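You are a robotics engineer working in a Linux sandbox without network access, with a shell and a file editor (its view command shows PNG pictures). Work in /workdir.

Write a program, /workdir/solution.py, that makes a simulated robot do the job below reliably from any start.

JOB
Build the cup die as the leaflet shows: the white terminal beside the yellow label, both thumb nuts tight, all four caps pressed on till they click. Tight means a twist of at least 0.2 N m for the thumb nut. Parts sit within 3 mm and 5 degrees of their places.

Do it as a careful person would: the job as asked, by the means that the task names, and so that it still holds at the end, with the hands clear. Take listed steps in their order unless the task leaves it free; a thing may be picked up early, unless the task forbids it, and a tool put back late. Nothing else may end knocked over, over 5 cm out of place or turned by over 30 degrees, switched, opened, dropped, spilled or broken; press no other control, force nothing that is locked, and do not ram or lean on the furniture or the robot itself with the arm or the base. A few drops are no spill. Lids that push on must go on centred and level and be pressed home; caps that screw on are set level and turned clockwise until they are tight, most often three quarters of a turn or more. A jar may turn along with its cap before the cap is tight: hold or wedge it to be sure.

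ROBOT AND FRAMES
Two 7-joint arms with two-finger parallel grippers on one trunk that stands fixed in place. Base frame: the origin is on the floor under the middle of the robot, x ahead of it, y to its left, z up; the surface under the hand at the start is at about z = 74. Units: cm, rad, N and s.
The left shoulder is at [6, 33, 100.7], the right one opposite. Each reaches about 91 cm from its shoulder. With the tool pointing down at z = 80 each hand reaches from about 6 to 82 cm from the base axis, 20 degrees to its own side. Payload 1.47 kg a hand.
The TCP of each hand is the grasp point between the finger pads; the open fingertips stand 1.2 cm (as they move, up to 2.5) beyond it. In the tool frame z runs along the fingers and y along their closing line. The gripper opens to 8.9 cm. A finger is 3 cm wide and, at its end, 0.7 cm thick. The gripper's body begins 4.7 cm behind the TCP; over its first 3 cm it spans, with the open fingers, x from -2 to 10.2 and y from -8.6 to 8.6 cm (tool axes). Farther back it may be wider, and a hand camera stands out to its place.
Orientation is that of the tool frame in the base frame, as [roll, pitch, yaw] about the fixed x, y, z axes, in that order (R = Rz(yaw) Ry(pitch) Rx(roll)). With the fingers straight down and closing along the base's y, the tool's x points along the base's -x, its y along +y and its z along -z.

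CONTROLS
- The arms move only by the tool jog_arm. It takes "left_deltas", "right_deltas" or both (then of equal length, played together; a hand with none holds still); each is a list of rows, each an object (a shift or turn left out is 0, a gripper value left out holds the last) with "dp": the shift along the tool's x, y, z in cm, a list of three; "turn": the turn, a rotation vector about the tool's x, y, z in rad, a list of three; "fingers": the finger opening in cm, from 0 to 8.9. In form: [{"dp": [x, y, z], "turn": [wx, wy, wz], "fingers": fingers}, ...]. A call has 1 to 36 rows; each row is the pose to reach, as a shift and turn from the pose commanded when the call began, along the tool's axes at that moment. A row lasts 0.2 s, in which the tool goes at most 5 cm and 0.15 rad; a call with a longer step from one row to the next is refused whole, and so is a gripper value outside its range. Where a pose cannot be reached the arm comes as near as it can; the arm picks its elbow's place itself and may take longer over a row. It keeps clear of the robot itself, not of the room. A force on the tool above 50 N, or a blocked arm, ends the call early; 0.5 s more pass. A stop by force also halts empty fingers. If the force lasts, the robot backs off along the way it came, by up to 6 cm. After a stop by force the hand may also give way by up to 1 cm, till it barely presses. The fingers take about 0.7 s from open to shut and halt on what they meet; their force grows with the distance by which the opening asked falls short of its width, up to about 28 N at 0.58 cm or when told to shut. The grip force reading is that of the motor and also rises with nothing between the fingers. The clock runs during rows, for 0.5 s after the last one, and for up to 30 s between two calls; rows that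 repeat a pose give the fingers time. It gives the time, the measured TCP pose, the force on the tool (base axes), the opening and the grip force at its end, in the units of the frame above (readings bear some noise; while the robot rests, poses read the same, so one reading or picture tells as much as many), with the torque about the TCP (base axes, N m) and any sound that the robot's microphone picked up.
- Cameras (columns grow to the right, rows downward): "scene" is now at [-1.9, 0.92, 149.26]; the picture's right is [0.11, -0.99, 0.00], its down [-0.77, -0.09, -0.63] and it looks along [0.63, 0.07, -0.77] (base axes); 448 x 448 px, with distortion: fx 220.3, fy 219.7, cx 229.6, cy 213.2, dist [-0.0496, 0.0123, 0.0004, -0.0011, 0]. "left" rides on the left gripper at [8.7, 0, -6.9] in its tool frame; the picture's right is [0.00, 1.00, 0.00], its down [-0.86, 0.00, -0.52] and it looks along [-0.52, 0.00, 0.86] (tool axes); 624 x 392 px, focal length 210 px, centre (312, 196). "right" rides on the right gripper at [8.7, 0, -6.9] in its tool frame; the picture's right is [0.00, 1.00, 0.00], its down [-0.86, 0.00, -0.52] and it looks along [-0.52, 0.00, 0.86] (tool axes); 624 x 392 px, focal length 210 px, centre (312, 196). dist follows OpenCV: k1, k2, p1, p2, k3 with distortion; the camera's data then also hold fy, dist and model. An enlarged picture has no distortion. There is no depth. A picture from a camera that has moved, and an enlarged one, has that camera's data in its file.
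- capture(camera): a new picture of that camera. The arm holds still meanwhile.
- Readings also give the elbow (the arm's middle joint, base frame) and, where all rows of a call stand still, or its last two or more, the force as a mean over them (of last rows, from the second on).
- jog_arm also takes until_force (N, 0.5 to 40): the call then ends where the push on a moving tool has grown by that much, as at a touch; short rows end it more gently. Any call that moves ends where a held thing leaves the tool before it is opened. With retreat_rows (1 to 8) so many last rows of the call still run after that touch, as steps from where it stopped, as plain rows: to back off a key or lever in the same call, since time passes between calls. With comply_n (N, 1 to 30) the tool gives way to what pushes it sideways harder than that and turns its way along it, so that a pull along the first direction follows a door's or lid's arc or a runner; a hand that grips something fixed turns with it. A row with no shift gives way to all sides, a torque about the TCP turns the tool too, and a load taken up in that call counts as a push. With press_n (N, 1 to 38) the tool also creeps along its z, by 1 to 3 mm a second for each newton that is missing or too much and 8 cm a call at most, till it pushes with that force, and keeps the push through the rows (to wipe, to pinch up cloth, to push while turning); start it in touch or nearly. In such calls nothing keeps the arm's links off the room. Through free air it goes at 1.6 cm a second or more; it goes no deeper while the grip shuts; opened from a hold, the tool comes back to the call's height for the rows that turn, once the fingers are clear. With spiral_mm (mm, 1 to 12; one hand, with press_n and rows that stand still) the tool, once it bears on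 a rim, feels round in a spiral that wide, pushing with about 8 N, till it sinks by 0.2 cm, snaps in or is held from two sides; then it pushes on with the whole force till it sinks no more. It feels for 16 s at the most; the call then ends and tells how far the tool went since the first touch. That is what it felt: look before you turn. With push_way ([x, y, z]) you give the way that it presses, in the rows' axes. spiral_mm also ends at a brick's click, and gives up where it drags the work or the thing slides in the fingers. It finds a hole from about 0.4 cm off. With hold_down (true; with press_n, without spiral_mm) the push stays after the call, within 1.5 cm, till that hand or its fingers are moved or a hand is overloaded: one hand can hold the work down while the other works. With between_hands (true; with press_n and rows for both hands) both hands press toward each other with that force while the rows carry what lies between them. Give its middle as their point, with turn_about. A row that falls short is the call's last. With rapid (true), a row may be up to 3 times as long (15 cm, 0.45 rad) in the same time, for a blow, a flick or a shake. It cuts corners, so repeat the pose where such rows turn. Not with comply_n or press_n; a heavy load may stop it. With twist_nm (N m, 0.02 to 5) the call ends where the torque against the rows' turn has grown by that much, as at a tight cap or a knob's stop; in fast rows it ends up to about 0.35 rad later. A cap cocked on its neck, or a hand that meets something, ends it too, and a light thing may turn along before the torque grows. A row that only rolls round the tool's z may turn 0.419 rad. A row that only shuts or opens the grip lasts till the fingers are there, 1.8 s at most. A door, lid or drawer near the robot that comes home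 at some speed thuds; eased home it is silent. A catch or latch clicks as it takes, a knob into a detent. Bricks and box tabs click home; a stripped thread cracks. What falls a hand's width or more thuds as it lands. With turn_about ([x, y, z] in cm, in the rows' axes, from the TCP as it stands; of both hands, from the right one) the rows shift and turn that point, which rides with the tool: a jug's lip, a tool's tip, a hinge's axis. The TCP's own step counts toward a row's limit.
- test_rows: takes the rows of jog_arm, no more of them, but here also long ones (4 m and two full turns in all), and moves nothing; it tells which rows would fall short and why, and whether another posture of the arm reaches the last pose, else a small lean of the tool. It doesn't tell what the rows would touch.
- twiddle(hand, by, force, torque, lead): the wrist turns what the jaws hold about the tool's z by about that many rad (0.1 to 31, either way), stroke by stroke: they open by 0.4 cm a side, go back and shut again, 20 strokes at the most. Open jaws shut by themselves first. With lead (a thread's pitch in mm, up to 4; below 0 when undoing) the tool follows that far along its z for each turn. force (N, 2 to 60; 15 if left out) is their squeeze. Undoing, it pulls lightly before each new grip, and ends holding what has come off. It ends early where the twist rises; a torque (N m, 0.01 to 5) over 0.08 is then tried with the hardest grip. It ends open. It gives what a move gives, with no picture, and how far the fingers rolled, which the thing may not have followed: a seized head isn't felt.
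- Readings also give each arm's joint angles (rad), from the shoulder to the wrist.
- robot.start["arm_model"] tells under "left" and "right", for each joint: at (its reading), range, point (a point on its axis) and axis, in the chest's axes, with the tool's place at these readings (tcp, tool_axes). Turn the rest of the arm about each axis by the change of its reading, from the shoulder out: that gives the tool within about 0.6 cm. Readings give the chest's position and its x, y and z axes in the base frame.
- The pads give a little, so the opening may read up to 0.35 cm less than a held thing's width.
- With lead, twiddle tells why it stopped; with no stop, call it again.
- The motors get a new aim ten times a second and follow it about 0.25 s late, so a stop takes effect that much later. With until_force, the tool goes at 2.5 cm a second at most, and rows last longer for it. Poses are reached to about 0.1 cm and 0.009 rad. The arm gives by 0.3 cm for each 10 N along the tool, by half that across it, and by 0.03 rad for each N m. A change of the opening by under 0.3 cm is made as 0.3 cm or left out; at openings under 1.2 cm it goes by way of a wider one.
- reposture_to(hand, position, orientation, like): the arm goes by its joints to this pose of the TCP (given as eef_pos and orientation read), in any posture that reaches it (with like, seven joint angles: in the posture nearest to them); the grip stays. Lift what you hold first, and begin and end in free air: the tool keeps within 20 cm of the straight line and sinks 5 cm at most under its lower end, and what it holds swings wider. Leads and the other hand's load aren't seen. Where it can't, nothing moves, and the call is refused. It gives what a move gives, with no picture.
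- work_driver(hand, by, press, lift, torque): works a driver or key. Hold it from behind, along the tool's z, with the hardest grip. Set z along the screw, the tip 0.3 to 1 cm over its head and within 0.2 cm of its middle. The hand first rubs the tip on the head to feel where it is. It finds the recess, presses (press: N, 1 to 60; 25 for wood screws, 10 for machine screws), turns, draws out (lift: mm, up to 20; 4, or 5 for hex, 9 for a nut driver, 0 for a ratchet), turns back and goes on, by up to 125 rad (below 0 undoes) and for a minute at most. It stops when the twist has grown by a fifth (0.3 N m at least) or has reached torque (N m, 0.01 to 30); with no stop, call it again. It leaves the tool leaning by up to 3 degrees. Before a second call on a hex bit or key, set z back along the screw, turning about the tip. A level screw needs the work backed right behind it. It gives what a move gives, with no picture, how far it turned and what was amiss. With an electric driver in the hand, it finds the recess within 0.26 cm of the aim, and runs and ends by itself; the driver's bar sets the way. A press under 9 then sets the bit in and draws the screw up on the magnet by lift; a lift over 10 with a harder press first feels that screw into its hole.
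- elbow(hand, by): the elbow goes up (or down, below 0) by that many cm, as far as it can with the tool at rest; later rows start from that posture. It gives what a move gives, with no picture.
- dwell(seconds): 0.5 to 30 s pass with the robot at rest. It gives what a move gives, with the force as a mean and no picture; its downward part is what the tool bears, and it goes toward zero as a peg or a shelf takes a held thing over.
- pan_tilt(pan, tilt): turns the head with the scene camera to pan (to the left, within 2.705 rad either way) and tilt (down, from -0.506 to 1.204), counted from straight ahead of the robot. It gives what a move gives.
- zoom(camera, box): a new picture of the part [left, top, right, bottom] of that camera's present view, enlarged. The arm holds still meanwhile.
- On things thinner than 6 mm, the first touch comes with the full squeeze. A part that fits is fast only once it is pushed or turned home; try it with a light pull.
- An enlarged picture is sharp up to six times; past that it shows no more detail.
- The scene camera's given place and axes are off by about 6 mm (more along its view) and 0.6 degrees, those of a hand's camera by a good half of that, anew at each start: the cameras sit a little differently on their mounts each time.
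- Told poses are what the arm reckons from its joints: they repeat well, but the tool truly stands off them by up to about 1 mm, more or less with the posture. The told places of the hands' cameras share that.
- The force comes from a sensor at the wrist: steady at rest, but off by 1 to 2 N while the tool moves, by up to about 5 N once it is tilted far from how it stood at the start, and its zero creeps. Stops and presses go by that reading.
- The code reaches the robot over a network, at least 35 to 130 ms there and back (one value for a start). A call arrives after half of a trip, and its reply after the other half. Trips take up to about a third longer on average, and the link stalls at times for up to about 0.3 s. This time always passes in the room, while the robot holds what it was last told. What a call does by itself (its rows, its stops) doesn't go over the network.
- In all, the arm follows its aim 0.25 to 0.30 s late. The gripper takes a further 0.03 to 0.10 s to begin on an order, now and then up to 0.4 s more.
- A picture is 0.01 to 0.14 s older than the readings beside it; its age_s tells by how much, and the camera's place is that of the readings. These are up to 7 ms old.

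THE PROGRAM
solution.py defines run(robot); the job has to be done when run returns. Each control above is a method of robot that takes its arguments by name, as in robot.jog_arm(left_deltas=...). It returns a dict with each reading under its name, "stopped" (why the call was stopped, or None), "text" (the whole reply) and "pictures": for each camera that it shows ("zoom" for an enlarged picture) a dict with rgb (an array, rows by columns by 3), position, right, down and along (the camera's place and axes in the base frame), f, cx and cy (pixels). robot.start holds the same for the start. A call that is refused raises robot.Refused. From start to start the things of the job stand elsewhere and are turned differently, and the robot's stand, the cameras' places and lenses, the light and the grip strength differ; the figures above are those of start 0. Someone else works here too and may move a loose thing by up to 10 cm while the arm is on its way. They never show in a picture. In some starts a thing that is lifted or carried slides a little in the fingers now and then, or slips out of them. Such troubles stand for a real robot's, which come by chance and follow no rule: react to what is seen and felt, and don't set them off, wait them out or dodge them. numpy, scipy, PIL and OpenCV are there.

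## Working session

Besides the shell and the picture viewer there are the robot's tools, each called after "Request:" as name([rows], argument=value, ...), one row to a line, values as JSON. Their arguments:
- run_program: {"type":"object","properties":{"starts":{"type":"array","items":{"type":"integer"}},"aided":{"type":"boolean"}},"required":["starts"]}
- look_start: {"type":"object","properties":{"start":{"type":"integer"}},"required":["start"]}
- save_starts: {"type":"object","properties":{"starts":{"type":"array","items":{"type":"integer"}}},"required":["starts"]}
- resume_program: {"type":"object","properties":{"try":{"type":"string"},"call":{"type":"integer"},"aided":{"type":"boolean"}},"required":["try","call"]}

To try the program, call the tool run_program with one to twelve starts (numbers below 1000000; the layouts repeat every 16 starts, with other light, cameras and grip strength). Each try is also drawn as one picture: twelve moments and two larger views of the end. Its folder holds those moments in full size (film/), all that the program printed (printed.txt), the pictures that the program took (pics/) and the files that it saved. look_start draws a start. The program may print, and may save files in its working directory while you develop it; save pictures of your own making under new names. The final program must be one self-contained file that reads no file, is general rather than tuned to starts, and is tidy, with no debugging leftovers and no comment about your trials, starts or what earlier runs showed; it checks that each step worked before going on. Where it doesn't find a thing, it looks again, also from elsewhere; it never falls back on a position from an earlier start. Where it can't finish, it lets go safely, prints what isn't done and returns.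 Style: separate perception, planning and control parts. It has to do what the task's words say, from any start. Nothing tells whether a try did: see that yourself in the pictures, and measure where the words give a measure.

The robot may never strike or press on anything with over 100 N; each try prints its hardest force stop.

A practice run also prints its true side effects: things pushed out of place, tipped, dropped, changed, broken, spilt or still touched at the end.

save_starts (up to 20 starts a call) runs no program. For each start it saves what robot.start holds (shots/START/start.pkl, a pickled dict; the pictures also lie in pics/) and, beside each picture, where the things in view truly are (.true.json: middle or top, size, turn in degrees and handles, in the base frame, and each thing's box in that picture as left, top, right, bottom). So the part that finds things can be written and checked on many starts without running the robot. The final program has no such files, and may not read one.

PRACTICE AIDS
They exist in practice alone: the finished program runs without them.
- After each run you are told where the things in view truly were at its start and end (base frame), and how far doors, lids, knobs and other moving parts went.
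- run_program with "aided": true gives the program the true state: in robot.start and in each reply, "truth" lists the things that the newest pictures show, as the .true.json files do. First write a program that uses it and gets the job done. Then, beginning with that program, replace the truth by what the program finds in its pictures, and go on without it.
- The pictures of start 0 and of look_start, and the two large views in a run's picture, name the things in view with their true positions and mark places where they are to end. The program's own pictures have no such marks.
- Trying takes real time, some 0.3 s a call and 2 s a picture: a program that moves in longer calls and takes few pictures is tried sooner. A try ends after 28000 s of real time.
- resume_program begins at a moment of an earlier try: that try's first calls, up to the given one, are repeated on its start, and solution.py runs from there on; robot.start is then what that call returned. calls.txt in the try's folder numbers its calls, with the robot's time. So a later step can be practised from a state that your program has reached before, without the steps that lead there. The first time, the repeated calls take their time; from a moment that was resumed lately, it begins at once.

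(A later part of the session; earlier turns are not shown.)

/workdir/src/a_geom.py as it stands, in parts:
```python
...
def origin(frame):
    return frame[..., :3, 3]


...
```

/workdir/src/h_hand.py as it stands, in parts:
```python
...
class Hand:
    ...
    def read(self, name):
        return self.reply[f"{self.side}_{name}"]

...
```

```bash
cd /workdir; cat src/f_kin.py src/g_plan.py src/h_hand.py
```

```text
# ======================================================================================
# Planning
# ======================================================================================


class Arm:
    """Kinematics of one arm, solved with the elbow straight up."""

    FREE = [0, 1, 3, 4, 5, 6]

    def __init__(self, model, chest):
        self.rest = np.array(model["at"])
        self.limits = np.array(model["range"])
        self.points = apply(chest, model["point"])
        self.axes = unit(rotate(chest, model["axis"]))
        self.tool = chest @ pose_from_axes(model["tcp"], model["tool_axes"])
        self.shoulder = self.points[1]
        self.sense = np.sign(self.axes[0][2])

    def forward(self, joints):
        """Tool pose, joint places and joint axes for each row of joint angles."""
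        frame = np.broadcast_to(np.eye(4), (len(joints), 4, 4))
        points, axes = [], []
        for point, axis, angle in zip(self.points, self.axes, (joints - self.rest).T):
            points.append(place(frame, point))
            axes.append(frame[:, :3, :3] @ axis)
            frame = frame @ (pose(point) @ spin(axis, angle) @ pose(-point))
        return frame @ self.tool, np.stack(points, 1), np.stack(axes, 1)

    def solve(self, tools):
        """Joint angles, whether they reach each tool pose within the limits, and the joints' places."""
        tools = tools.reshape(-1, 4, 4)
        wrist = origin(tools) - 22 * tools[:, :3, 2] - self.shoulder
        azimuth = np.arctan2(wrist[:, 1], wrist[:, 0])
        joints = np.tile([0, 0.3, 0, 1.7, 0, 1.1, 0.0], (len(tools), 1))
        joints[:, 0] = self.sense * azimuth
        joints[:, 6] = self.sense * wrap(azimuth + np.pi - lean_and_heading(tools)[1])
        for _ in range(16):
            now, points, axes = self.forward(joints)
            error = np.c_[(origin(tools) - origin(now)) / 30, turn_of(tools @ inverse(now))]
            effect = np.concatenate([np.cross(axes, origin(now)[:, None] - points) / 30, axes], -1)[:, self.FREE]
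            step = np.linalg.solve(effect @ np.swapaxes(effect, 1, 2) + 1e-3 * np.eye(6), effect @ error[..., None])
            joints[:, self.FREE] += step[..., 0] / np.maximum(1, np.abs(step).max(1) / 0.4)
            joints[:, 3] = np.maximum(joints[:, 3], 0.55)
        joints[:, 6] = wrap(joints[:, 6])
        return joints, norm(error) < 2e-3, points

    def strain(self, tools):
        """How awkward each tool pose is for the arm; infinite where it is out of reach."""
        joints, reached, _ = self.solve(tools)
        stretch, fold, wrist, roll = joints[:, 3], joints[:, 3], np.abs(joints[:, 5]), np.abs(joints[:, 6])
        reached &= (fold < 2.75) & (roll < 2.75) & (np.abs(joints[:, 4]) < 2.4) & (joints[:, 5] > -1.4)
        excess = [2 * (0.85 - stretch), 2 * (fold - 2.5), 2 * (0.35 - wrist), 1.5 * (roll - 2.2)]
        return np.where(reached, np.maximum(excess, 0).sum(0) + 0.05 * roll, np.inf)


def probes(width, held=None, hold=None, pitch=0.7):
    """Points on the hand, and on a thing held at the pose `hold`, in the tool's frame."""
    points = gripper(round(width, 1), True).shape.skin(pitch)
    return points if held is None else np.r_[points, apply(hold, held.kind.shape.skin(pitch))]


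def headroom(relief, tools, points, margin):
    """For each tool pose, the least height of the points over whatever lies within `margin` of them."""
    chunks = [apply(chunk, points) for chunk in np.array_split(tools, len(tools) // 200 + 1)]
    return np.concatenate([(chunk[..., 2] - relief.under(chunk, margin)).min(1) for chunk in chunks])


def hand_costs(arm, relief, tools, width, opening, rise):
    """What it costs to have the hand at each pose around a thing that wide, and `rise` above it."""
    shape, tools = tools.shape[:-2], tools.reshape(-1, 4, 4)
    shut = probes(width)
    points = np.r_[probes(opening), shut[shut[:, 2] > 0]]
    points = points[(points[:, 2] > -9) | (np.arange(len(points)) % 5 == 0)]
    costs, left = np.full(len(tools), np.inf), np.flatnonzero(tools[:, 2, 2] < -0.25)
    left = left[norm(origin(tools[left]) - 20 * tools[left, :3, 2] - arm.shoulder) < 80]
    left = left[headroom(relief, tools[left], points[points[:, 2] > 0], 0.25) > 0.06]
    left = left[headroom(relief, tools[left], points, 0.25) > 0.06]
    if len(left):
        crowding = sum(0.5 * (headroom(relief, tools[left], points, margin) < 0.06) for margin in (0.5, 1.0, 1.75))
        crowding += 3 * np.maximum(1 - headroom(relief, tools[left], points[points[:, 2] < -3], 0.75), 0)
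        lean = angle_between(tools[left, :3, 2], -Z)
        costs[left] = crowding + 2 * lean + np.maximum(arm.strain(tools[left]), arm.strain(raised(tools[left], rise)))
    return costs.reshape(shape)


@lru_cache(maxsize=None)
def symmetries(kind, flips=False):
    """Turns of a thing after which it is as good as before."""
    if not kind.round:
        return spin(Z, around(2 if kind.reversible else 1))
    turns, centre = spin(Z, around(24)), kind.shape.centre[2] * Z
    return np.r_[turns, turns @ pose(centre, np.pi * Y) @ pose(-centre)] if flips and kind.reversible else turns


@lru_cache(maxsize=None)
def grasps(kind):
    """Tool poses in a thing's frame at which the fingers can hold it, and what each costs."""
    depth, tip = min(0.9, kind.width / 2 - 0.35), fingertip(kind.width)
    levels = np.array(kind.levels)
    if kind.round:
        level, tilt = grid(range(len(levels)), np.r_[-8, 8, np.arange(-165, 181, 15)] * DEG).T
        tools = tool_pose(np.outer(levels[level.astype(int)] + depth, Z), 0.0, tilt) @ pose((depth - tip) * Z)
        return tools, 0.2 * level
    length = kind.shape.high[0]
    level, offset, end, tilt, roll = grid(range(len(levels)), np.linspace(-0.6, 0.6, 7) * length,
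                                          around(1 if kind.reversible else 2), np.arange(-30, 46, 15) * DEG,
                                          np.arange(-10, 11, 5) * DEG).T
    tools = pose(np.outer(offset, X), np.outer(roll, X)) @ tool_pose((0, 0, 0), end, tilt)
    corners = apply(tools, grid((-1.5, 1.5), (-kind.width / 2, kind.width / 2), [tip])).reshape(-1, 2, 2, 3)
    lowest = np.take_along_axis(corners, corners[..., 2].argmin(1)[:, None, :, None], 1)[:, 0]
    tools = raised(tools, levels[level.astype(int)] - lowest[..., 2].max(1))
    tools = pose(np.outer(offset - (lowest[..., 0].mean(1) + corners[..., 0].mean((1, 2))) / 2, X)) @ tools
    costs = 0.2 * level + 0.45 * np.abs(offset) + 12 * np.abs(roll) + 1.5 * np.abs(tilt)
    if kind is HEATER:
        costs[offset > 2] = np.inf      # the terminal is in the way
    return tools, costs


def centred(hold, kind):
    """A thing's pose in the tool's frame once the fingers have squared it up and taken it to the middle."""
    if kind.round:
        turn = swing(hold[:3, 2], unit(hold[:3, 2] * (1, 0, 1)))
    else:
        turn = swing(hold[:3, 1], np.sign(hold[1, 1]) * Y)
    hold = moved(hold, fingertip(kind.width) * Z, np.r_[0, 0, 0, turn])
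    return pose(-hold[1, 3] * Y) @ hold


@dataclass
class Pick:
    cost: float
    hand: object
    tool: np.ndarray
    direct: bool        # whether the thing can go straight to its place from this grasp


def opening_for(kind):
    return kind.width + 1.4


def plan_pick(hands, world, thing, seat, rise):
    """The best way to take a thing: so that it can go to its seat, or else to a better place for a new grasp."""
    kind, relief, plans = thing.kind, world.relief(thing), []
    tools, costs = grasps(kind)
    central = np.flatnonzero((np.abs(origin(tools)[:, 0]) < 3.5) & (costs < 3) & (tools[:, 2, 2] < -kind.upright))
    lying = angle_between(thing.pose[:3, 2], Z) > 0.6
    for hand in hands:
        picks = thing.pose @ symmetries(kind, lying)[:, None] @ tools
        pick_costs = costs + hand_costs(hand.arm, relief, picks, kind.width, opening_for(kind), 5)
        pick_costs += 0.3 * hand.parked + 0.03 * norm(turn_of(picks @ inverse(hand.tool))) * (not hand.parked)
        put_costs = np.full(len(tools), np.inf)
        put_costs[central] = hand_costs(hand.arm, relief, seat @ symmetries(kind)[:, None] @ tools[central],
                                        kind.width, kind.width + 0.8, rise).min(0)
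        detour = 4 + 3 * np.maximum(angle_between(tools[:, :3, 2], -Z) - 0.6, 0)
        total = pick_costs + np.minimum(put_costs, detour)
        best = np.unravel_index(total.argmin(), total.shape)
        plans.append(Pick(total[best], hand, picks[best], put_costs[best[1]] < detour[best[1]]))
    best = min(plans, key=lambda plan: plan.cost)
    return best if np.isfinite(best.cost) else None


def plan_put(hand, world, goals, rise, extra=0.0):
    """Of the poses that the held thing may be brought to, the one that suits the hand best."""
    kind, tools = hand.held.kind, goals @ inverse(hand.hold)
    relief = world.relief(hand.held)
    costs = extra + np.minimum(*(hand_costs(hand.arm, relief, raised(tools, drop), kind.width, kind.width + 0.8, rise)
                                 + 3 * drop for drop in (0.0, 0.4)))
    costs += 0.05 * norm(turn_of(tools @ inverse(hand.tool)))
    return goals[costs.argmin()] if np.isfinite(costs.min()) else None


def plan_rest(hands, hand, world, seat):
    """A free place near the robot to set the held thing down, the right way up if that can be done."""
    kind, relief = hand.held.kind, world.relief(hand.held)
    spots = grid(np.arange(34, 68, 2.0), np.arange(-40, 41, 2.0), [0.0])
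    spots[:, 2] = relief.under(spots)
    sides = np.max([norm(spots[:, :2] - each.arm.shoulder[:2]) for each in hands], 0)
    costs = 0.03 * norm(spots - hand.held.centre) + 0.2 * np.maximum(sides - 62, 0) * (norm(origin(seat)[:2] - hand.arm.shoulder[:2]) > 62)
    costs[(spots[:, 2] > world.table + 1.5) | (norm(spots[:, :2] - hand.arm.shoulder[:2]) > 64)] = np.inf
    turns = attitudes(kind, False) @ symmetries(kind) if kind.round else attitudes(kind, False)[::3]
    stances = [turns if kind.round or not kind.reversible else np.r_[turns, spin(Z, np.pi) @ turns]]
    if kind.round:
        stances.append(spin(Z, around(24)) @ pose(turn=swing(hand.hold[2, :3] * -1, Z)))
        stances[1] = raised(stances[1], -apply(stances[1], kind.shape.points)[..., 2].min(1))
    for turns in stances:
        goals = (pose(spots)[:, None] @ turns).reshape(-1, 4, 4)
        extra = np.repeat(costs, len(turns))
        goals, extra = goals[np.isfinite(extra)], extra[np.isfinite(extra)]
        sole = apply(goals, kind.shape.skin(2.0)[::3])
        ground = relief.under(origin(goals))[:, None]
        level = (np.abs(relief.under(sole, 1.0) - ground).max(1) < 0.3) & (relief.under(sole, 0).min(1) > ground[:, 0] - 0.3)
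        extra += 2 * (relief.under(origin(goals), kind.width / 2 + 3) > ground[:, 0] + 0.3)
        some = np.flatnonzero(level)[np.argsort(extra[level], kind="stable")[:480]]
        goal = plan_put(hand, world, goals[some], 3, extra[some]) if len(some) else None
        if goal is not None:
            return goal
    return None


def plan_tamp(hands, world, point):
    """A hand, and a pose at which its shut fingertips stand on a point."""
    tools = tool_pose(point + fingertip(0) * Z, around(24))
    costs = [hand_costs(hand.arm, world.relief(), raised(tools, 0.3), 0, 0, 3) + 2 * hand.parked
             + 0.1 * norm(turn_of(tools @ inverse(hand.tool))) for hand in hands]
    which, best = np.unravel_index(np.argmin(costs), np.shape(costs))
    return hands[which], tools[best]


def plan_view(hand, world, point, distance, heading=np.pi, tilt=20 * DEG):
    """A tool pose from which the camera sees a point past the fingers, near the wished heading and tilt."""
    turns, tilts = grid(wrap(around(24)), np.arange(-15, 51, 5) * DEG).T
    tools = tool_pose((0, 0, 0), heading + turns, tilts)
    tools[:, :3, 3] = point - place(tools @ CAMERA_MOUNT, distance * unit(Z - 0.16 * Y))
    costs = np.abs(turns) + 2 * np.abs(tilts - tilt) + hand.arm.strain(tools)
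    costs[headroom(world.relief(), tools, probes(hand.width, pitch=1.5), 2.0) < 2] = np.inf
    return tools[costs.argmin()] if np.isfinite(costs.min()) else None


def glide(start, goal, shares, turn=None):
    """Poses between two tool poses; the heading changes by `turn`, else the short way."""
    (lean, heading), (last_lean, last_heading) = lean_and_heading(start), lean_and_heading(goal)
    turn = wrap(last_heading - heading) if turn is None else turn
    places = origin(start) + np.outer(shares, origin(goal) - origin(start))
    return pose(places, lean + np.outer(shares, last_lean - lean)) @ tool_pose((0, 0, 0), heading + shares * turn)


def paced(path, stride, turn=0.13):
    """Rows along a finely drawn path that start and end gently, at most `stride` and `turn` apart."""
    steps = inverse(path[:-1]) @ path[1:]
    clock = np.r_[0, np.cumsum(np.maximum(norm(origin(steps)) / stride, norm(turn_of(steps)) / turn) + 1e-9)]
    if clock[-1] < 1e-3:
        return path[-1:]
    speeds = np.ones(int(clock[-1]) + 2)
    speeds[[0, -1]] = 0.5
    marks = np.interp(np.cumsum(speeds) / speeds.sum() * clock[-1], clock, np.arange(len(path)))
    before = np.minimum(marks.astype(int), len(steps) - 1)
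    shares = (marks - before)[:, None]
    return path[before] @ pose(shares * origin(steps[before]), shares * turn_of(steps[before]))


def straight(start, goal, stride):
    return paced(glide(start, goal, np.linspace(0, 1, 12)), stride)


def jiggle(frame, size, kind):
    """Poses that rub a part to and fro through `frame`, in ever new directions, under a light push."""
    clock = np.arange(1, 21)
    fade = np.minimum(1, (clock[-1] - clock) / 2)
    way = np.c_[np.cos(clock / 6), np.sin(clock / 6), 0 * clock]
    shifts = (size * fade * np.sin(clock))[:, None] * way - 0.15 * Z
    twists = 0.5 * size / kind.shape.high[0] * fade * np.sin(clock / 1.45) * (not kind.round)
    return frame @ pose(shifts, np.outer(twists, Z))


def plan_route(hand, world, goal, clearance, stride):
    """Rows that go straight up, over everything in the way as low as `clearance` allows, and straight down."""
    relief, start = world.relief(hand.held), hand.tool
    points = probes(hand.width, hand.held, hand.hold)
    joints, _, _ = hand.arm.solve(goal)
    wanted = hand.arm.sense * (hand.joints[6] - joints[0, 6])
    turn = wanted + wrap(lean_and_heading(goal)[1] - lean_and_heading(start)[1] - wanted)
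    shares, routes = np.linspace(0, 1, 61), []
    inward = unit((hand.arm.shoulder - (origin(start) + origin(goal)) / 2) * (1, 1, 0))
    for late, bow in grid((0, -0.6, 0.6), (0, 6, 14)):
        path = glide(start, goal, np.clip((shares - max(late, 0)) / (1 - abs(late)), 0, 1), turn)
        path[:, :3, 3] = origin(glide(start, goal, shares)) + bow * np.outer(np.sin(np.pi * shares), inward)
        heights = origin(path)[:, 2] + clearance - headroom(relief, path, points, 1.25)
        heights[[0, -1]] = np.maximum(heights[[0, -1]], origin(path[[0, -1]])[:, 2])
        gone = np.r_[0, np.cumsum(norm(np.diff(apply(path, points[::40])[..., :2], axis=0)).max(1))]
        heights = np.max(heights - 1.2 * np.maximum(np.abs(gone - gone[:, None]) - 1.5, 0), 1)
        path[:, 2, 3] = np.minimum(np.maximum.accumulate(heights), np.maximum.accumulate(heights[::-1])[::-1])
        misses = np.sum(~hand.arm.solve(path[::3])[1])
        routes.append((misses, len(routes), path))
        if not misses:
            break
    path = min(routes)[2]
    return np.concatenate([straight(start, path[0], stride * 0.6), paced(path, stride), straight(path[-1], goal, stride * 0.6)])


# ======================================================================================
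# Control
# ======================================================================================


class Mishap(Exception):
    """Something went wrong that a new attempt may mend."""


class Hand:
    """One arm with its gripper and camera."""

    GIVE = 0.05     # cm by which the arm yields to an upward push of 1 N
    SLANT = 0.35    # and the share of that by which it yields outward

    def __init__(self, robot, side):
        start = robot.start
        self.robot, self.side, self.reply = robot, side, start
        self.arm = Arm(start["arm_model"][side], pose_from_axes(start["chest position"], start["chest axes"]))
        self.lens = Lens()
        self.first_view = View(start["pictures"][side], self.lens, self.width)
        self.bias = np.zeros(3)         # from the told TCP to that which goes with the camera's told place
        self.tool = self.reckoned()     # the pose that was last commanded
        self.held = self.hold = None    # the thing in the fingers, and its pose in the tool's frame
        self.seen = None                # that pose as a picture tells it, distance and all
        self.parked = False

    def read(self, name):
        return self.reply[f"{self.side}_{name}"]

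    @property
    def width(self):
        return float(np.clip(self.read("gripper_width"), 0, 8.9))

    @property
    def joints(self):
        return self.read("joint angles")

    @property
    def wrench(self):
        return np.r_[self.read("force"), self.read("moment")]

    def reckoned(self):
        return pose(self.read("eef_pos") + self.bias, Rotation.from_euler("xyz", self.read("orientation")).as_rotvec())

    def resync(self):
        """Takes the pose at which the tool has stopped as the commanded one."""
        now = self.reckoned()
        self.tool = now if norm(turn_of(now @ inverse(self.tool))) > 0.015 else pose(origin(now), turn_of(self.tool))

    def follow(self, path, fingers=None, **options):
        """Moves through the poses, one a row; gives whether it got to the end."""
        for chunk in np.array_split(path, (len(path) + 35) // 36):
            steps = inverse(self.tool) @ chunk
            rows = [{"dp": shift.tolist(), "turn": turn.tolist()} for shift, turn in zip(origin(steps), turn_of(steps))]
            if fingers is not None:
                rows = [dict(row, fingers=float(fingers)) for row in rows]
            self.reply = self.robot.jog_arm(**{f"{self.side}_deltas": rows}, **options)
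            self.tool = chunk[-1]
            if self.reply["stopped"]:
                self.resync()
                return False
        return True

    def move(self, path, fingers=None):
        """Moves through free air and comes to rest."""
        goal, self.parked = path[-1], False
        for _ in range(2):
            if not self.follow(np.r_[path, [goal]], fingers):
                break
            miss = inverse(goal) @ self.reckoned()
            if norm(origin(miss)) < 0.3 and norm(turn_of(miss)) < 0.03:
                return
            self.resync()
            path = straight(self.tool, goal, 1.5)
        raise Mishap(f"the {self.side} hand was stopped on its way")

    def shift(self, goal, stride=1.5):
        self.move(straight(self.tool, goal, stride))

    def feel(self, goal, force, stride=0.3):
        """Moves slowly toward a pose till the push has grown by `force`; gives how far short it stopped."""
        self.follow(straight(self.tool, goal, stride), until_force=force)
        self.resync()
        return float(norm(origin(goal) - origin(self.tool)))

    def grip(self, opening):
        self.follow(self.tool[None], opening)

    def push(self, force, travel):
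        """Pushes straight down, keeping side forces off, till the push or the way is that great or something
        clicks; then takes the push off. Gives whether it clicked."""
        idle, start, clicked = self.wrench[:3], origin(self.reckoned())[2], False
        slant = self.SLANT * unit((self.arm.shoulder - origin(self.tool)) * (1, 1, 0))
        for _ in range(14):
            load, left = self.wrench[:3] - idle, origin(self.reckoned())[2] - start + travel
            if clicked or load[2] > force or left < 0.05:
                break
            down = np.clip(min((force + 1 - load[2]) * self.GIVE, left), 0.15, 0.45)
            shift = down * (slant * (load[2] > 2) - Z) + 0.03 * load * (1, 1, 0)
            arrived = self.follow(straight(self.tool, pose(shift) @ self.tool, 0.2))
            clicked = "click" in self.reply["text"]
            if not arrived:
                return clicked
        self.follow(straight(self.tool, pose(origin(self.reckoned()), turn_of(self.tool)), 0.5))
        return clicked

    def spiral(self, force, millimetres):
        """Feels round for a hole under the held thing, then pushes it in."""
        self.follow(np.repeat(self.tool[None], 10, 0), press_n=force, spiral_mm=millimetres,
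                    push_way=(-self.tool[2, :3]).tolist())
        self.resync()

    def reposture(self, goal):
        """Goes by the joints to a pose in free air, with the elbow straight up."""
        angles = Rotation.from_matrix(goal[:3, :3]).as_euler("xyz")
        self.reply = self.robot.reposture_to(hand=self.side, position=origin(goal).tolist(), orientation=angles.tolist(),
                                             like=self.arm.solve(goal)[0][0].tolist())
        self.tool = goal
        self.resync()

    def twiddle(self, angle, **options):
        self.reply = self.robot.twiddle(hand=self.side, by=angle, **options)
        self.resync()
        return self.reply["stopped"], self.reply["fingers rolled"]

    def picture(self, point, span):
        """An enlarged picture, `span` cm wide around a point."""
        plain = self.first_view
        seen = place(inverse(self.tool @ CAMERA_MOUNT @ self.lens.error), point)
        scale = plain.focal / max(seen[2], 1)
        half = plain.size / 2 * np.clip(span * scale / plain.size[0], 1 / 6, 1)
        middle = np.clip(plain.middle + scale * seen[:2], half, plain.size - half)
        reply = self.robot.zoom(camera=self.side, box=np.r_[middle - half, middle + half].tolist())
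        view = View(reply["pictures"]["zoom"], self.lens, self.width)
        self.tool, self.bias = view.tool, origin(view.tool) - self.read("eef_pos")
        if self.held:
            self.held.pose = self.tool @ self.hold
        return view

    def picture_held(self):
        shape = self.held.kind.shape
        return self.picture(place(self.tool @ self.hold, shape.centre), 5 + 5 * shape.radius)

    def balance_colours(self, table):
        """Takes the camera's colour cast from the grey table in front of the robot."""
        view = self.first_view
        pixels = view.project(grid(np.arange(26, 46), np.arange(-40, 41), [table]))[0]
        grey = np.median(view.rgb[view.lookup(pixels[view.holds(pixels)])], 0)
        self.lens.grey = grey / grey[1]
```

```bash
cd /workdir; cat src/i_job.py; cat hooks.py mk.py off.py lg.sh
```

```text
class Job:
    """The whole job: a survey, then the leaflet's steps one by one, each of them checked."""

    OPEN = 8.9
    TILES = [(39, 14, 15), (58, 14, 20), (76, 14, 38), (76, 40, 38), (58, 40, 20), (39, 40, 15)]    # x, |y|, tilt
    ROUND = [(-125, -5, 31), (-65, 30, 28), (0, 10, 32), (65, 35, 25), (125, -5, 31)]       # turn, tilt, distance
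    STOCK = [(PUNCH_PLATE, 1), (HEATER, 1), (INSULATOR, 1), (CAVITY, 1), (SPRING, 2), (RING, 2), (PUNCH, 2),
             (HOLDER, 2), (NUT, 2), (PILLAR_CAP, 2), (PLUG, 2), (PUNCH_CAP, 2)]

    def __init__(self, robot):
        self.robot, self.world, self.steps = robot, World(), leaflet()
        self.hands = [Hand(robot, side) for side in ("left", "right")]

    # ---- getting about ----

    def park(self, hand):
        """Takes an empty hand up and out to its own side."""
        if hand.parked:
            return
        side, height = np.sign(hand.arm.shoulder[1]), self.world.table + 30
        if origin(hand.tool)[2] < height - 6:
            heading = lean_and_heading(hand.tool)[1]
            reach = origin(hand.tool) - hand.arm.shoulder
            spot = hand.arm.shoulder + reach * min(1, 55 / norm(reach[:2]))
            hand.move(plan_route(hand, self.world, tool_pose((*spot[:2], height - 4), heading), 9, 4.5))
        hand.reposture(tool_pose((30, 52 * side, height), -140 * DEG * side))
        hand.parked = True

    def travel(self, hand, goal, fingers=None, low=False):
        """Takes a hand to a pose, with the other one out of its way. A load is carried low and slowly."""
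        for other in self.hands:
            if other is not hand:
                self.park(other)
        clearance, stride = (2, 2.5) if hand.held or (low and not hand.parked) else (9, 4.5)
        hand.move(plan_route(hand, self.world, goal, clearance, stride), fingers)

    def look(self, hand, point, distance, span, heading=np.pi, tilt=20 * DEG):
        tool = plan_view(hand, self.world, point, distance, heading, tilt)
        if tool is None:
            raise Mishap("no place to look from")
        self.travel(hand, tool, self.OPEN)
        return hand.picture(point, span)

    # ---- finding things ----

    def sweep(self, hand):
        """Pictures of the hand's half of the table."""
        side = np.sign(hand.arm.shoulder[1])
        return [self.look(hand, np.array([x, side * y, self.world.table + 1]), 38, 42, tilt=tilt * DEG)
                for x, y, tilt in self.TILES]

    def calibrate_camera(self, hand):
        base = self.world.base
        point, side = base.centre, np.sign(hand.arm.shoulder[1])
        toward = np.arctan2(*(hand.arm.shoulder - point)[1::-1])
        views = [self.look(hand, point, distance, 38, toward + side * turn * DEG, tilt * DEG)
                 for turn, tilt, distance in self.ROUND]
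        calibrate(hand.lens, base, views, 0.9)
        if calibrate(hand.lens, base, views, 0.15) < 0.6:
            raise Mishap("the pictures of the die base don't agree")

    def survey(self):
        world = self.world
        for hand in self.hands:
            hand.balance_colours(world.table)
        views = [view for hand in self.hands for view in self.sweep(hand)]
        for view in sorted(views, key=lambda view: norm(origin(view.frame)[:2] - (65, 0))):
            world.base = world.base or world.search(BASE, [view])
        if world.base is None:
            raise Mishap("the die base wasn't found")
        world.base.pose = pose(origin(world.base.pose), turn_of(world.base.pose)[2] * Z)
        for hand in reversed(self.hands):
            self.calibrate_camera(hand)
        if not world.search_furniture(views):
            raise Mishap("the tray or the leaflet wasn't found")
        for kind, count in self.STOCK:
            for _ in range(count):
                thing = world.search(kind, views, tumbled=kind is SPRING)
                if thing and kind is HOLDER:
                    world.note_pillar(thing, views)

    def hunt(self, kind, hand=None, near=None):
        """Finds a part that isn't where it was thought to be: first close by, then all over the table."""
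        if hand:
            span = 36 + 2.4 * kind.shape.high[0]
            for heading, tumbled in ((np.pi, False), (np.pi / 2, True), (-np.pi / 2, True)):
                views = [self.look(hand, near, 36, span, heading, 30 * DEG)]
                if self.world.search(kind, views, near, 13, tumbled):
                    return
        views = [view for each in self.hands for view in self.sweep(each)]
        if not self.world.search(kind, views, tumbled=True):
            raise Mishap(f"no {kind.name} was found")

    # ---- taking parts ----

    def seat(self, step):
        return self.world.base.pose @ pose((step.x, 0, step.z))

    def take(self, step):
        """Takes hold of a part for this step; gives the plan, or None if the part wasn't where it had been."""
        kind, world, seat = step.kind, self.world, self.seat(step)
        if not world.loose(kind):
            self.hunt(kind)
        thing = min(world.loose(kind), key=lambda thing: norm(thing.centre - origin(seat)))
        pick = plan_pick(self.hands, world, thing, seat, step.entry - step.z + 2.5)
        if pick is None:
            raise Mishap(f"the {kind.name} is out of reach")
        hand, planned, hold = pick.hand, replace(thing), inverse(pick.tool) @ thing.pose
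        top = apply(thing.pose, kind.shape.points)[:, 2].max() - place(pick.tool, fingertip(kind.width) * Z)[2]
        for height, opening in ((top + 4, self.OPEN), (top + 0.5, opening_for(kind))):
            above = raised(thing.pose @ inverse(hold), height)
            if opening == self.OPEN:
                self.travel(hand, above, opening)
            else:
                hand.move(straight(hand.tool, above, 1.5), opening)
            view = hand.picture(thing.centre, 4 + 3.5 * kind.shape.radius)
            if world.refine(thing, [view]) < world.SURE:
                world.things.remove(thing)
                self.hunt(kind, hand, planned.centre)
                return None
            if norm(thing.centre - planned.centre) > 0.7:
                return None
        goal = thing.pose @ inverse(hold)
        hand.shift(raised(goal, top + 0.4))
        if hand.feel(goal, 5, 0.5) > 0.4:
            raise Mishap(f"the fingers met something on their way down to the {kind.name}")
        hand.grip(0)
        if abs(hand.width - kind.width + 0.15) > 0.35:
            raise Mishap(f"the fingers didn't close on the {kind.name}")
        hand.held, hand.hold = thing, centred(inverse(hand.tool) @ thing.pose, kind)
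        view = hand.picture_held()
        hand.hold = inverse(hand.tool) @ fit(thing, [view], UNMOVED, world.screens(thing), hand.tool[:3, :3])
        hand.seen = self.sight_held(hand, view, hand.hold)
        return pick

    def sight_held(self, hand, view, guess):
        """The pose in the tool's frame at which the held thing seems to be."""
        thing, screens, axes = Thing(hand.held.kind, hand.tool @ guess), self.world.screens(hand.held), hand.tool[:3, :3]
        frame, share = locate(thing, [view], SLID / 5, screens, axes)
        if share < 0.8:
            frame, share = max((frame, share), locate(thing, [view], SLID, screens, axes), key=lambda found: found[1])
        if share < self.world.SURE:
            raise Mishap(f"the {thing.kind.name} isn't in the fingers as it was")
        return inverse(hand.tool) @ fit(thing, [view], SLID, screens, axes, frame)

    def check_hold(self, hand, view):
        """Follows how the held thing has slid in the fingers since the last picture; gives by how much."""
        seen, points = self.sight_held(hand, view, hand.seen), hand.held.kind.shape.points
        slide = norm(apply(seen, points) - apply(hand.seen, points)).max()
        if slide > 0.1:
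            hand.hold, hand.seen = seen @ inverse(hand.seen) @ hand.hold, seen
            hand.held.pose = hand.tool @ hand.hold
        return slide

    def let_go(self, hand):
        thing = hand.held
        thing.pose, hand.held = hand.tool @ hand.hold, None
        hand.grip(thing.kind.width + 0.8)

    def set_down(self, hand, goal):
        self.travel(hand, raised(goal @ inverse(hand.hold), 1))
        hand.feel(raised(hand.tool, -1.5), 4)
        self.let_go(hand)

    def fetch(self, step):
        """Gets a part into a hand, held so that it can go straight to its place."""
        for _ in range(6):
            pick = self.take(step)
            if pick and pick.direct:
                return pick.hand
            if pick:
                rest = plan_rest(self.hands, pick.hand, self.world, self.seat(step))
                if rest is None:
                    raise Mishap("there is no place to set the part down")
                self.set_down(pick.hand, rest)
        raise Mishap(f"no good hold on the {step.kind.name}")

    # ---- putting parts in ----

    def sight_seat(self, step, view):
        """Corrects the die's place from the thing that guides this step's part; gives the seat in line with it."""
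        world, seat = self.world, self.seat(step)
        earlier = [each.part for each in self.steps if each.kind is step.guide and abs(each.x - step.x) < 1 or
                   each.kind is step.guide and not each.x]
        guide = earlier[0] if earlier else world.base
        lean = 0.012 if step.guide.round else 0.0005
        frame, share = locate(guide, [view], (0.2, 0.2, 0.003, lean, lean, 0.008), world.screens(guide))
        if share < world.SURE:
            raise Mishap(f"the {step.guide.name} isn't where it should be")
        seat = frame @ inverse(guide.pose) @ seat
        world.shift_die(guide.pose, frame)
        return seat

    def line_up(self, hand, step):
        """Brings the held part just over its way in; gives the pose at which it will be home."""
        kind, depth = step.kind, step.entry - step.z
        for _ in range(3):
            goal = plan_put(hand, self.world, self.seat(step) @ symmetries(kind), depth + 2.5)
            if goal is None:
                break
            aside = np.zeros(3) if kind.round else -5 * goal[:3, 1] * np.sign(goal[:3, 1] @ (origin(goal) - hand.arm.shoulder))
            self.travel(hand, pose(aside + (depth + 2.2) * Z) @ goal @ inverse(hand.hold))
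            middle = (hand.tool @ hand.hold @ pose(kind.shape.centre))[:3, 3]
            view = hand.picture((middle + origin(goal) + depth * Z) / 2, 9 + 5 * kind.shape.radius)
            if self.check_hold(hand, view) > 0.6:
                continue
            turn = inverse(self.seat(step)) @ goal
            goal = self.sight_seat(step, view) @ turn
            for _ in range(3):
                hand.shift(goal @ pose((depth + 0.4) * Z) @ inverse(hand.hold))
                if self.check_hold(hand, hand.picture_held()) < 0.2:
                    return goal
        raise Mishap(f"the {kind.name} can't be lined up")

    def lower(self, hand, step, goal):
        """Lowers the part by feel, jiggling it past whatever it catches on; gives how far short it ends."""
        kind, idle, gap, stalls = step.kind, hand.wrench, np.inf, 0
        engaged = step.entry - step.z - 0.35
        for _ in range(10):
            hand.feel(goal @ pose(-0.35 * Z) @ inverse(hand.hold), 3, 0.2 if kind.round else 0.12)
            before, gap = gap, place(inverse(goal) @ hand.tool, origin(hand.hold))[2]
            print("gap %.2f" % gap, hand.wrench - idle)
            stalls = stalls + 1 if gap > before - 0.1 else 0
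            if gap < 0.15 or stalls > 2:
                break
            if gap < engaged and step.fit in ("tight", "snapped"):
                hand.push(12, gap)
                break
            goal = moved(goal, origin(hand.tool), np.clip((hand.wrench - idle) * (0.05, 0.05, 0, 0, 0, 0.03), -0.1, 0.1))
            if stalls and gap < engaged and kind.round:
                hand.push(8 + 6 * stalls, gap)
            elif stalls < 2:
                hand.follow(jiggle(goal @ pose(gap * Z), 0.12 * (stalls + 1), kind) @ inverse(hand.hold))
            else:
                hand.spiral(10, 4)
        return gap

    def insert(self, hand, step):
        goal = self.line_up(hand, step)
        if step.fit == "snapped":
            hand.goal = goal
            checkpoint("lined up")
            raise SystemExit
        gap = self.lower(hand, step, raised(goal, THREAD * (step.fit == "screwed")))
        if gap > (step.entry - step.z - 0.35 if step.fit in ("tight", "snapped") else 0.25):
            raise Mishap(f"the {step.kind.name} doesn't go in")
        step.part = hand.held
        self.let_go(hand)
        step.part.pose, step.part.loose = self.seat(step), False

    def tighten(self, hand, step):
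        """Screws a nut down till it has withstood the full twist twice running."""
        heading = lean_and_heading(hand.tool)[1]
        hand.shift(tool_pose((*origin(self.seat(step))[:2], origin(hand.tool)[2]), heading))
        firm = 0
        for _ in range(8):
            stopped, _ = hand.twiddle(1.5 if firm else 15.7, lead=10 * PITCH, torque=0.3)
            firm = firm + 1 if stopped and "torque asked" in stopped else 0
            if firm == 2:
                return
        raise Mishap(f"the {step.name} doesn't get tight")

    def tamp(self, step, force):
        """Presses on a part's top with the shut fingertips; gives the hand and whether it clicked."""
        hand, tool = plan_tamp(self.hands, self.world, place(self.seat(step), step.kind.shape.high[2] * Z))
        play = step.entry - step.z
        self.travel(hand, raised(tool, play + 0.5), low=True)
        hand.grip(0)
        gap = hand.feel(raised(tool, -0.5), 3, 0.2) - 0.5
        clicked = hand.push(force, gap + 0.5)
        print("tamp", gap, origin(hand.tool)[2] - origin(tool)[2], clicked)
        return hand, clicked

    def verify(self, hand, step):
        part, seat = step.part, self.seat(step)
        top = origin(self.world.base.pose)[2] + max(step.entry, step.z + part.kind.shape.high[2])
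        hand.shift(raised(hand.tool, top + 2 - place(hand.tool, fingertip(hand.width) * Z)[2]))
        view, screens = hand.picture(part.centre, 6 + 5 * part.kind.shape.radius), self.world.screens(part)
        frame, share = locate(part, [view], (0.15, 0.15, 0.15, 0.01, 0.01, 0.01), screens)
        print("verify", share, origin(inverse(seat) @ frame))

    def do(self, step):
        hand = self.fetch(step)
        self.insert(hand, step)
        if step.fit == "screwed":
            self.tighten(hand, step)
        if step.fit == "tight":
            hand, _ = self.tamp(step, 30)
        self.verify(hand, step)

    def build(self):
        if self.world.base is None:
            self.survey()
        for step in self.steps:
            if step.part is None:
                self.do(step)


def run(robot):
    Job(robot).build()
# dev only: logging, overlays, checkpoints. exec'd after src/*.py
import pickle, sys, time, os, glob, re, traceback, builtins
LOG=open('log.txt','a',buffering=1)
np.set_printoptions(precision=2,suppress=True,linewidth=200)
T0=time.time()
def log(*a): builtins.print(re.sub(r'\[ +','[',re.sub(r'(?<=\S) +',' ',' '.join(str(x) for x in a))),file=LOG)
def print(*a): log('PRINT',*a)
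KINDS={k.name:k for k in list(globals().values()) if isinstance(k,Kind)}
DEV=dict(n=0,view=None,job=None,truth={})
def draw(v,things,screens=(),scale=1.0,col=(255,0,255)):
    im=cv2.resize((255*(v.rgb[...,::-1]/255)**.75).astype('u1'),None,fx=scale,fy=scale,interpolation=cv2.INTER_CUBIC)
    for t in things:
        px,sc=v.project(t.centre)
        if not v.holds(px,-t.kind.shape.radius*sc): continue
        P,Tn,ok=t.kind.shape.outline(place(inverse(t.pose),origin(v.frame))[None]); P=apply(t.pose,P[0][ok[0]]); P=P[v.clear(P,[s for s in screens if s is not t])]
        uv=v.project(P)[0]
        for u in uv[v.holds(uv,0)]: cv2.circle(im,tuple(int(x) for x in ((u+.5)*scale-.5)*16),14,col,-1,cv2.LINE_AA,4)
    return im
def flush():
    if DEV['view'] is None: return
    n,v,extra=DEV['view']; DEV['view']=None; W=DEV['job'].world
    os.makedirs('o',exist_ok=True); im=draw(v,W.things,W.screens())
    cv2.putText(im,str(n),(5,20),0,.7,(0,255,0),2); cv2.imwrite('o/%03d.jpg'%n,im)
class Proxy:
    def __init__(s,r): s.r=r; s.start=r.start; s.Refused=r.Refused; s.note(r.start)
    def note(s,rep):
        tr=rep.get('truth')
        if tr: DEV['truth']=tr['things'] if isinstance(tr,dict) else tr
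    def __getattr__(s,name):
        def call(**k):
            flush(); DEV['n']+=1
            rep=getattr(s.r,name)(**k); s.note(rep)
            h=k.get('hand') or k.get('camera') or ('left' if 'left_deltas' in k else 'right')
            rows=k.get(h+'_deltas'); opt={a:b for a,b in k.items() if a not in('hand','camera','box','position','orientation','like','push_way') and not a.endswith('_deltas')}
            if name=='zoom' or DEV.get('quiet'): return rep
            line='%d %s%s'%(DEV['n'],h[0].upper(),'' if name=='jog_arm' else ' '+name[:7])+(' %dr'%len(rows) if rows else '')+(' f%.1f'%rows[-1]['fingers'] if rows and 'fingers' in rows[-1] else '')+''.join(' %s=%s'%(a[:6],round(b,2)) for a,b in opt.items())
            if h+'_eef_pos' in rep:
                line+=' p%s F%s w%.2f'%(np.array(rep[h+'_eef_pos']),np.round(rep[h+'_force'],1),rep[h+'_gripper_width'])
                if abs(rep[h+'_joint angles'][2])>.8: line+=' j3=%.1f'%rep[h+'_joint angles'][2]
                if rep['stopped']: line+=' STOP '+re.sub(r'stopped in row| \(\w+ hand\)|; the commanded pose.*','',str(rep['stopped'])).replace('the force on the tool changed by as much as was asked','touch')
                rest=[l for l in rep['text'].split('\n') if l.strip() and not re.match(r'(time|left.|right.|chest|head pan|truth|stopped|moved|done)',l)]
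                rest+=[l for l in rep['text'].split('\n') if re.match(r'(left|right) (?!joints allow)',l)]
                if rest: line+=' | '+' / '.join(rest)[:400]
                line=re.sub(r'\[ +','[',re.sub(' +',' ',line))
            log(line); return rep
        return call
_picture=Hand.picture
def picture(self,point,span):
    before=self.tool; v=_picture(self,point,span); DEV['view']=(DEV['n'],v,None); d=inverse(before)@v.tool
    if norm(origin(d))>.12 or norm(turn_of(d))>.008: log('   tool off',origin(d),(turn_of(d)*1000).round(0))
    if os.environ.get('KEEP') or KEEP: keep('o/%03d.pkl'%DEV['n'],dict(job=DEV['job'],view=v,hand=self))
    return v
Hand.picture=picture
def terr(kind,frame):
    c=place(frame,kind.shape.centre); tr=[x for x in DEV['truth'] if x['name']==kind.name and norm(c-x['centre'])<2]
    return ' err%s'%(c-tr[0]['centre']) if tr else ''
def wrapm(cls,name,after):
    f=getattr(cls,name)
    def g(self,*a,**k):
        t=time.time(); r=f(self,*a,**k); after(self,r,time.time()-t,*a,**k); return r
    setattr(cls,name,g)
def wrapf(name,after):
    f=globals()[name]
    def g(*a,**k):
        t=time.time(); r=f(*a,**k); after(r,time.time()-t,*a,**k); return r
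    globals()[name]=g
def caller(d=3): return sys._getframe(d).f_code.co_name
def lh(T):
    l,h=lean_and_heading(T); return 'p%s head %.0f tilt %.0f'%(origin(T),h/DEG,np.arcsin(T[2,0])/DEG)
def a_locate(r,dt,thing,views,spread,screens=(),axes=np.eye(3)):
    c=caller()
    if c in('refine','calibrate','sight_held'): DEV['share']=r[1]; return
    log('   locate[%s] %s share %.2f d%s turn%s%s'%(c,thing.kind.name,r[1],(place(r[0],thing.kind.shape.centre)-thing.centre)@axes,(turn_of(r[0]@inverse(thing.pose))@axes/DEG).round(1),terr(thing.kind,r[0])))
wrapf('locate',a_locate)
wrapm(World,'refine',lambda s,r,dt,t,v: caller()!='best_match' and log('   refine %s merit %.2f at %s lean %.1f%s'%(t.kind.name,r,t.centre,angle_between(t.pose[:3,2],Z)/DEG,terr(t.kind,t.pose))))
wrapm(World,'search',lambda s,r,dt,kind,*a,**k: log('   search %s %s %.1fs'%(kind.name,r and '%s lean %.0f%s'%(r.centre,angle_between(r.pose[:3,2],Z)/DEG,terr(kind,r.pose)),dt)))
wrapf('calibrate',lambda r,dt,lens,base,*a: log('   calibrate %.2f'%r,origin(base.pose),origin(lens.error)))
wrapf('plan_pick',lambda r,dt,hands,w,t,*a: log('   plan_pick %s %.1fs'%(r and '%s cost %.1f direct %s %s hold %s'%(r.hand.side,r.cost,r.direct,lh(r.tool),origin(inverse(r.tool)@t.pose)),dt)))
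wrapf('plan_put',lambda r,dt,h,*a: log('   plan_put %s %.1fs'%(r is not None and lh(r@inverse(h.hold)),dt)))
wrapm(Job,'sight_held',lambda s,r,dt,h,v,g: log('   held %.2f d%s turn%s%s'%(DEV['share'],place(r,h.held.kind.shape.centre)-place(g,h.held.kind.shape.centre),(turn_of(r@inverse(g))/DEG).round(1),terr(h.held.kind,h.tool@h.hold))))
class P(pickle.Pickler):
    def persistent_id(s,o):
        if isinstance(o,Kind): return ('kind',o.name) if o.name in KINDS else ('gripper',2*float(o.shape.boxes[4][0][1]))
        if isinstance(o,Proxy): return ('robot',0)
        if isinstance(o,type) and o.__name__ in MINE: return ('class',o.__name__)
    def reducer_override(s,o):
        if isinstance(o,View):
            return (object.__new__,(View,),{k:(v.astype('f2') if k in('rgb',) else v) for k,v in o.__dict__.items() if k not in('slopes','edge_gaps','shades','tones')})
        return NotImplemented
MINE={k for k,v in list(globals().items()) if isinstance(v,type) and v.__module__==Job.__module__}
def _setstate(s,d): s.__dict__.update(d); s.rgb=s.rgb.astype('f4'); s.tones=16*np.sqrt(s.rgb+10)
View.__setstate__=_setstate
def keep(path,obj):
    os.makedirs(os.path.dirname(path),exist_ok=True)
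    rep=[(h,h.reply) for h in DEV['job'].hands]
    for h,r in rep: h.reply={k:v for k,v in r.items() if k not in('pictures','truth','arm_model')}
    with open(path,'wb') as f: P(f).dump(obj)
def restore(path,robot=None):
    class U(pickle.Unpickler):
        def persistent_load(s,i): return KINDS[i[1]] if i[0]=='kind' else gripper(round(i[1],1)) if i[0]=='gripper' else robot if i[0]=='robot' else globals()[i[1]]
    return U(open(path,'rb')).load()
def checkpoint(name):
    flush(); log('=== %s (checkpoint %d, real %.0fs)'%(name,DEV['n'],time.time()-T0)); keep('ck/%03d.pkl'%DEV['n'],DEV['job'])
_do=Job.do
def do(self,step):
    checkpoint(step.name); return _do(self,step)
Job.do=do
def dev_run(robot,resume=None,body=None):
    robot=Proxy(robot)
    if resume:
        DEV['n']=int(os.path.basename(resume)[:-4]); job=restore(resume,robot)
        fresh=leaflet()
        for a,b in zip(job.steps,fresh): a.__dict__.update({k:v for k,v in b.__dict__.items() if k in('x','z','guide','entry','fit') or k not in a.__dict__})
    else: job=Job(robot)
    DEV['job']=job
    try: (body or Job.build)(job)
    except BaseException as e:
        log(traceback.format_exc()); builtins.print('EXC',repr(e)[:200])
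    checkpoint('end')
"""mk.py [resume_checkpoint|-] [body.py] [keep] -> writes the dev solution.py (a frozen copy of src + hooks)"""
import sys,glob
ck=sys.argv[1] if len(sys.argv)>1 and sys.argv[1]!='-' else None
body=sys.argv[2] if len(sys.argv)>2 and sys.argv[2]!='-' else None
src='\n\n'.join(open(f).read().strip('\n')+'\n' for f in sorted(glob.glob('/workdir/src/*.py')))
out='import os\nos.environ["OMP_NUM_THREADS"]="1"\n'+src+'\nKEEP=%r\n'%(len(sys.argv)>3)+open('/workdir/hooks.py').read()+(open(body).read() if body else '\nbody=None\n')
out+='\ndef run(robot): dev_run(robot,%r,body)\n'%(ck and glob.glob('/workdir/runs/'+ck.split('/')[0]+'*')[0]+'/ck/%03d.pkl'%int(ck.split('/')[1]))
open('/workdir/solution.py','w').write(out)
# offline: from off import *  (src + hooks, log to stdout)
import glob,os,sys
os.environ["OMP_NUM_THREADS"]="1"
for f in sorted(glob.glob('/workdir/src/*.py')): exec(compile(open(f).read(),f,'exec'))
KEEP=False
exec(open('/workdir/hooks.py').read().replace("open('log.txt','a',buffering=1)","sys.stdout").replace("def print(*a): log('PRINT',*a)",""))
from mont import mont
def R(n): return glob.glob('/workdir/runs/%03d_*'%n if isinstance(n,int) else '/workdir/runs/'+n+'*')[0]
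#!/bin/bash
# lg.sh RUN [from-line] : brief log (no plain moves)
f=$(ls -d /workdir/runs/$1*|head -1)/log.txt
grep -v '^ *File\|^    \|^Traceback\|tool off' $f | grep -vE '^[0-9]+ [LR] ([0-9]+r|repostu)( f[1-9][0-9.]*)? p\[[^|]*w[0-9.]+$' | cut -c1-${3:-300} | tail -n +${2:-1}
```

```bash
cd /workdir; ls runs/017_start0/o | tail -8; ./lg.sh 017 | tail -30
```

```text
364.jpg
364.pkl
366.jpg
366.pkl
370.jpg
370.pkl
372.jpg
372.pkl
PRINT verify 0.9560018288732004 [-0.09 0.05 -0.28]
=== right rubber spring (checkpoint 342, real 1096s)
   plan_pick right cost 1.1 direct True p[75.94 -26.36 79.66] head 135 tilt 0 hold [0. 0. 4.46] 1.0s
   refine rubber spring merit 0.80 at [75.91 -26.27 77.5 ] lean 0.0 err[0.01 0.03 0. ]
   refine rubber spring merit 0.70 at [75.85 -26.21 77.26] lean 0.6 err[-0.05 0.09 -0.24]
348 R 8r until_=5 p[75.87 -26.2 79.58] F[-0.5 0.2 -1.1] w4.61
349 R 1r f0.0 p[75.86 -26.19 79.58] F[-0.5 0. -0.7] w3.14
   held 0.96 d[-0.11 -0. 0.15] turn[0.1 1.1 0. ] err[-0.02 0.01 -0.15]
   plan_put p[53.37 -4.59 84.28] head 120 tilt -0 0.1s
   held 0.94 d[-0.05 0.01 0.03] turn[-0. 0. 0.] err[-0.03 0.11 -0.16]
   locate[sight_seat] guide pillar share 0.82 d[0.09 0.21 -0. ] turn[0.7 0.7 0. ] err[-0.01 0.05 -0. ]
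   held 0.94 d[-0.04 0. 0.03] turn[-0.1 0. 0. ] err[0.04 0.1 -0.08]
355 R 23r until_=3 p[53.48 -4.38 88.24] F[-0.7 0.4 -1.1] w3.14
356 R 22r until_=3 p[53.44 -4.36 84.19] F[-1.1 0.1 -0.5] w3.14 STOP 22: touch
PRINT gap -0.12 [-0.4 0.1 0.9 -0.04 -0.05 -0.01]
   locate[verify] rubber spring share 0.94 d[0.02 -0.05 -0.27] turn[-0.4 -0.2 -0. ] err[-0.05 0.07 -0.27]
PRINT verify 0.9448683542205152 [0.06 0.03 -0.27]
=== punch plate (checkpoint 359, real 1139s)
   plan_pick left cost 2.2 direct True p[74.55 8.07 78.03] head -90 tilt 0 hold [0. -0.25 2.81] 0.7s
   refine punch plate merit 0.95 at [74.57 8.05 75.8 ] lean 0.1 err[0.07 0.05 0. ]
   refine punch plate merit 0.97 at [74.59 8.06 75.8 ] lean 0.0 err[0.09 0.06 0. ]
368 L 4r until_=5 p[74.48 8.01 77.95] F[0.2 0.1 -0.6] w5.57
369 L 1r f0.0 p[74.45 8.06 77.92] F[0.5 -0.2 -0.8] w4.22
   held 0.98 d[-0. 0. -0.] turn[0. 0.2 -0. ] err[0.05 0.04 -0.03]
   plan_put p[53.39 8.17 87.22] head -90 tilt -0 0.0s
   held 0.95 d[-0.02 -0. 0.02] turn[0. 0.1 0. ] err[0.1 -0.03 -0.07]
   locate[sight_seat] die base share 0.17 d[-0.12 -0.03 -0. ] turn[0. 0. -0.8]
<run_path>.Mishap: the die base isn't where it should be

=== end (checkpoint 372, real 1164s)
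```

View /workdir/runs/017_start0/o/372.jpg

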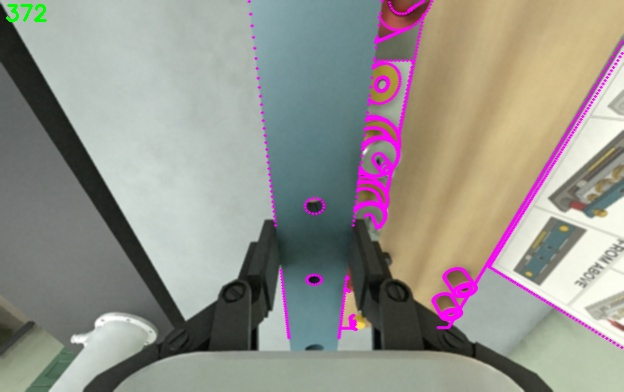

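```bash
cd /workdir; python - <<'E'
import re
p='src/i_job.py'; s=open(p).read()
s=s.replace("""            aside = np.zeros(3) if kind.round else -5 * goal[:3, 1] * np.sign(goal[:3, 1] @ (origin(goal) - hand.arm.shoulder))
""","""            inward = goal[:3, 1] * np.sign(goal[:3, 1] @ (hand.arm.shoulder - origin(goal)))
            aside = 0.85 * step.entry * inward * (not kind.round)       # a plate would hide the die
""")
open(p,'w').write(s)
E
python mk.py 017/359 - keep
```

```text
(no output)
```

Request:
resume_program(try="017_start0", call=359)

```text
start 0: the program ran to its end; ended at 1177 s after 12 calls; force stops 0; side effects: die top is still touched; picture: runs/018_start0/film.png
truly, at the start (base frame, cm): insulating plate middle [40.0, 31.1, 75.1], turned -17.0 degrees; heater plate middle [59.4, 36.0, 75.8], turned -90.0 degrees; cavity block middle [68.7, 46.0, 76.3], turned 79.0 degrees; punch plate middle [74.5, 8.0, 75.8], turned -90.0 degrees; ejector plug middle [43.1, -7.2, 75.0], turned 165.0 degrees; cup punch middle [64.8, 22.4, 78.7], turned 134.0 degrees; draw ring middle [65.5, 3.5, 75.7], turned -90.0 degrees; guide pillar middle [73.5, -14.5, 80.7], turned -90.0 degrees; rubber spring middle [66.0, -13.5, 77.5], turned -90.0 degrees; ejector plug middle [49.5, -17.0, 76.2], turned -90.0 degrees; cup punch middle [65.5, 11.5, 78.7], turned -90.0 degrees; draw ring middle [65.5, -4.7, 75.7], turned -90.0 degrees; guide pillar middle [73.5, -21.5, 80.7], turned -90.0 degrees; rubber spring middle [75.9, -26.3, 77.5], turned -176.0 degrees; thumb nut middle [49.5, -22.5, 76.0], turned 90.0 degrees; punch cap middle [60.0, -9.6, 76.0], turned 60.0 degrees
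truly, at the end (base frame, cm): insulating plate middle [53.6, 8.1, 77.2], turned -90.0 degrees; heater plate middle [52.9, 8.1, 78.2], turned -90.0 degrees; cavity block middle [53.5, 8.1, 79.9], turned 90.0 degrees; punch plate middle [44.0, 8.2, 90.4], turned -90.0 degrees; ejector plug middle [53.5, 11.0, 78.7], turned 167.0 degrees; cup punch middle [53.6, 5.2, 83.1], turned 74.0 degrees; draw ring middle [53.6, 10.8, 81.6], turned -89.0 degrees; guide pillar middle [53.5, 20.4, 82.3], turned -60.0 degrees; rubber spring middle [53.5, 20.4, 82.1], turned -45.0 degrees; ejector plug middle [53.5, 5.2, 78.6], turned -74.0 degrees; cup punch middle [53.6, 10.8, 83.2], turned -150.0 degrees; draw ring middle [53.6, 5.2, 81.5], turned -134.0 degrees; guide pillar middle [53.5, -4.4, 82.3], turned -75.0 degrees; rubber spring middle [53.5, -4.4, 82.1], turned 169.0 degrees; thumb nut middle [53.5, 15.9, 81.8], turned 97.0 degrees; punch cap middle [60.0, -9.6, 76.0], turned 60.0 degrees
EXC Mishap("the die base isn't where it should be")
```

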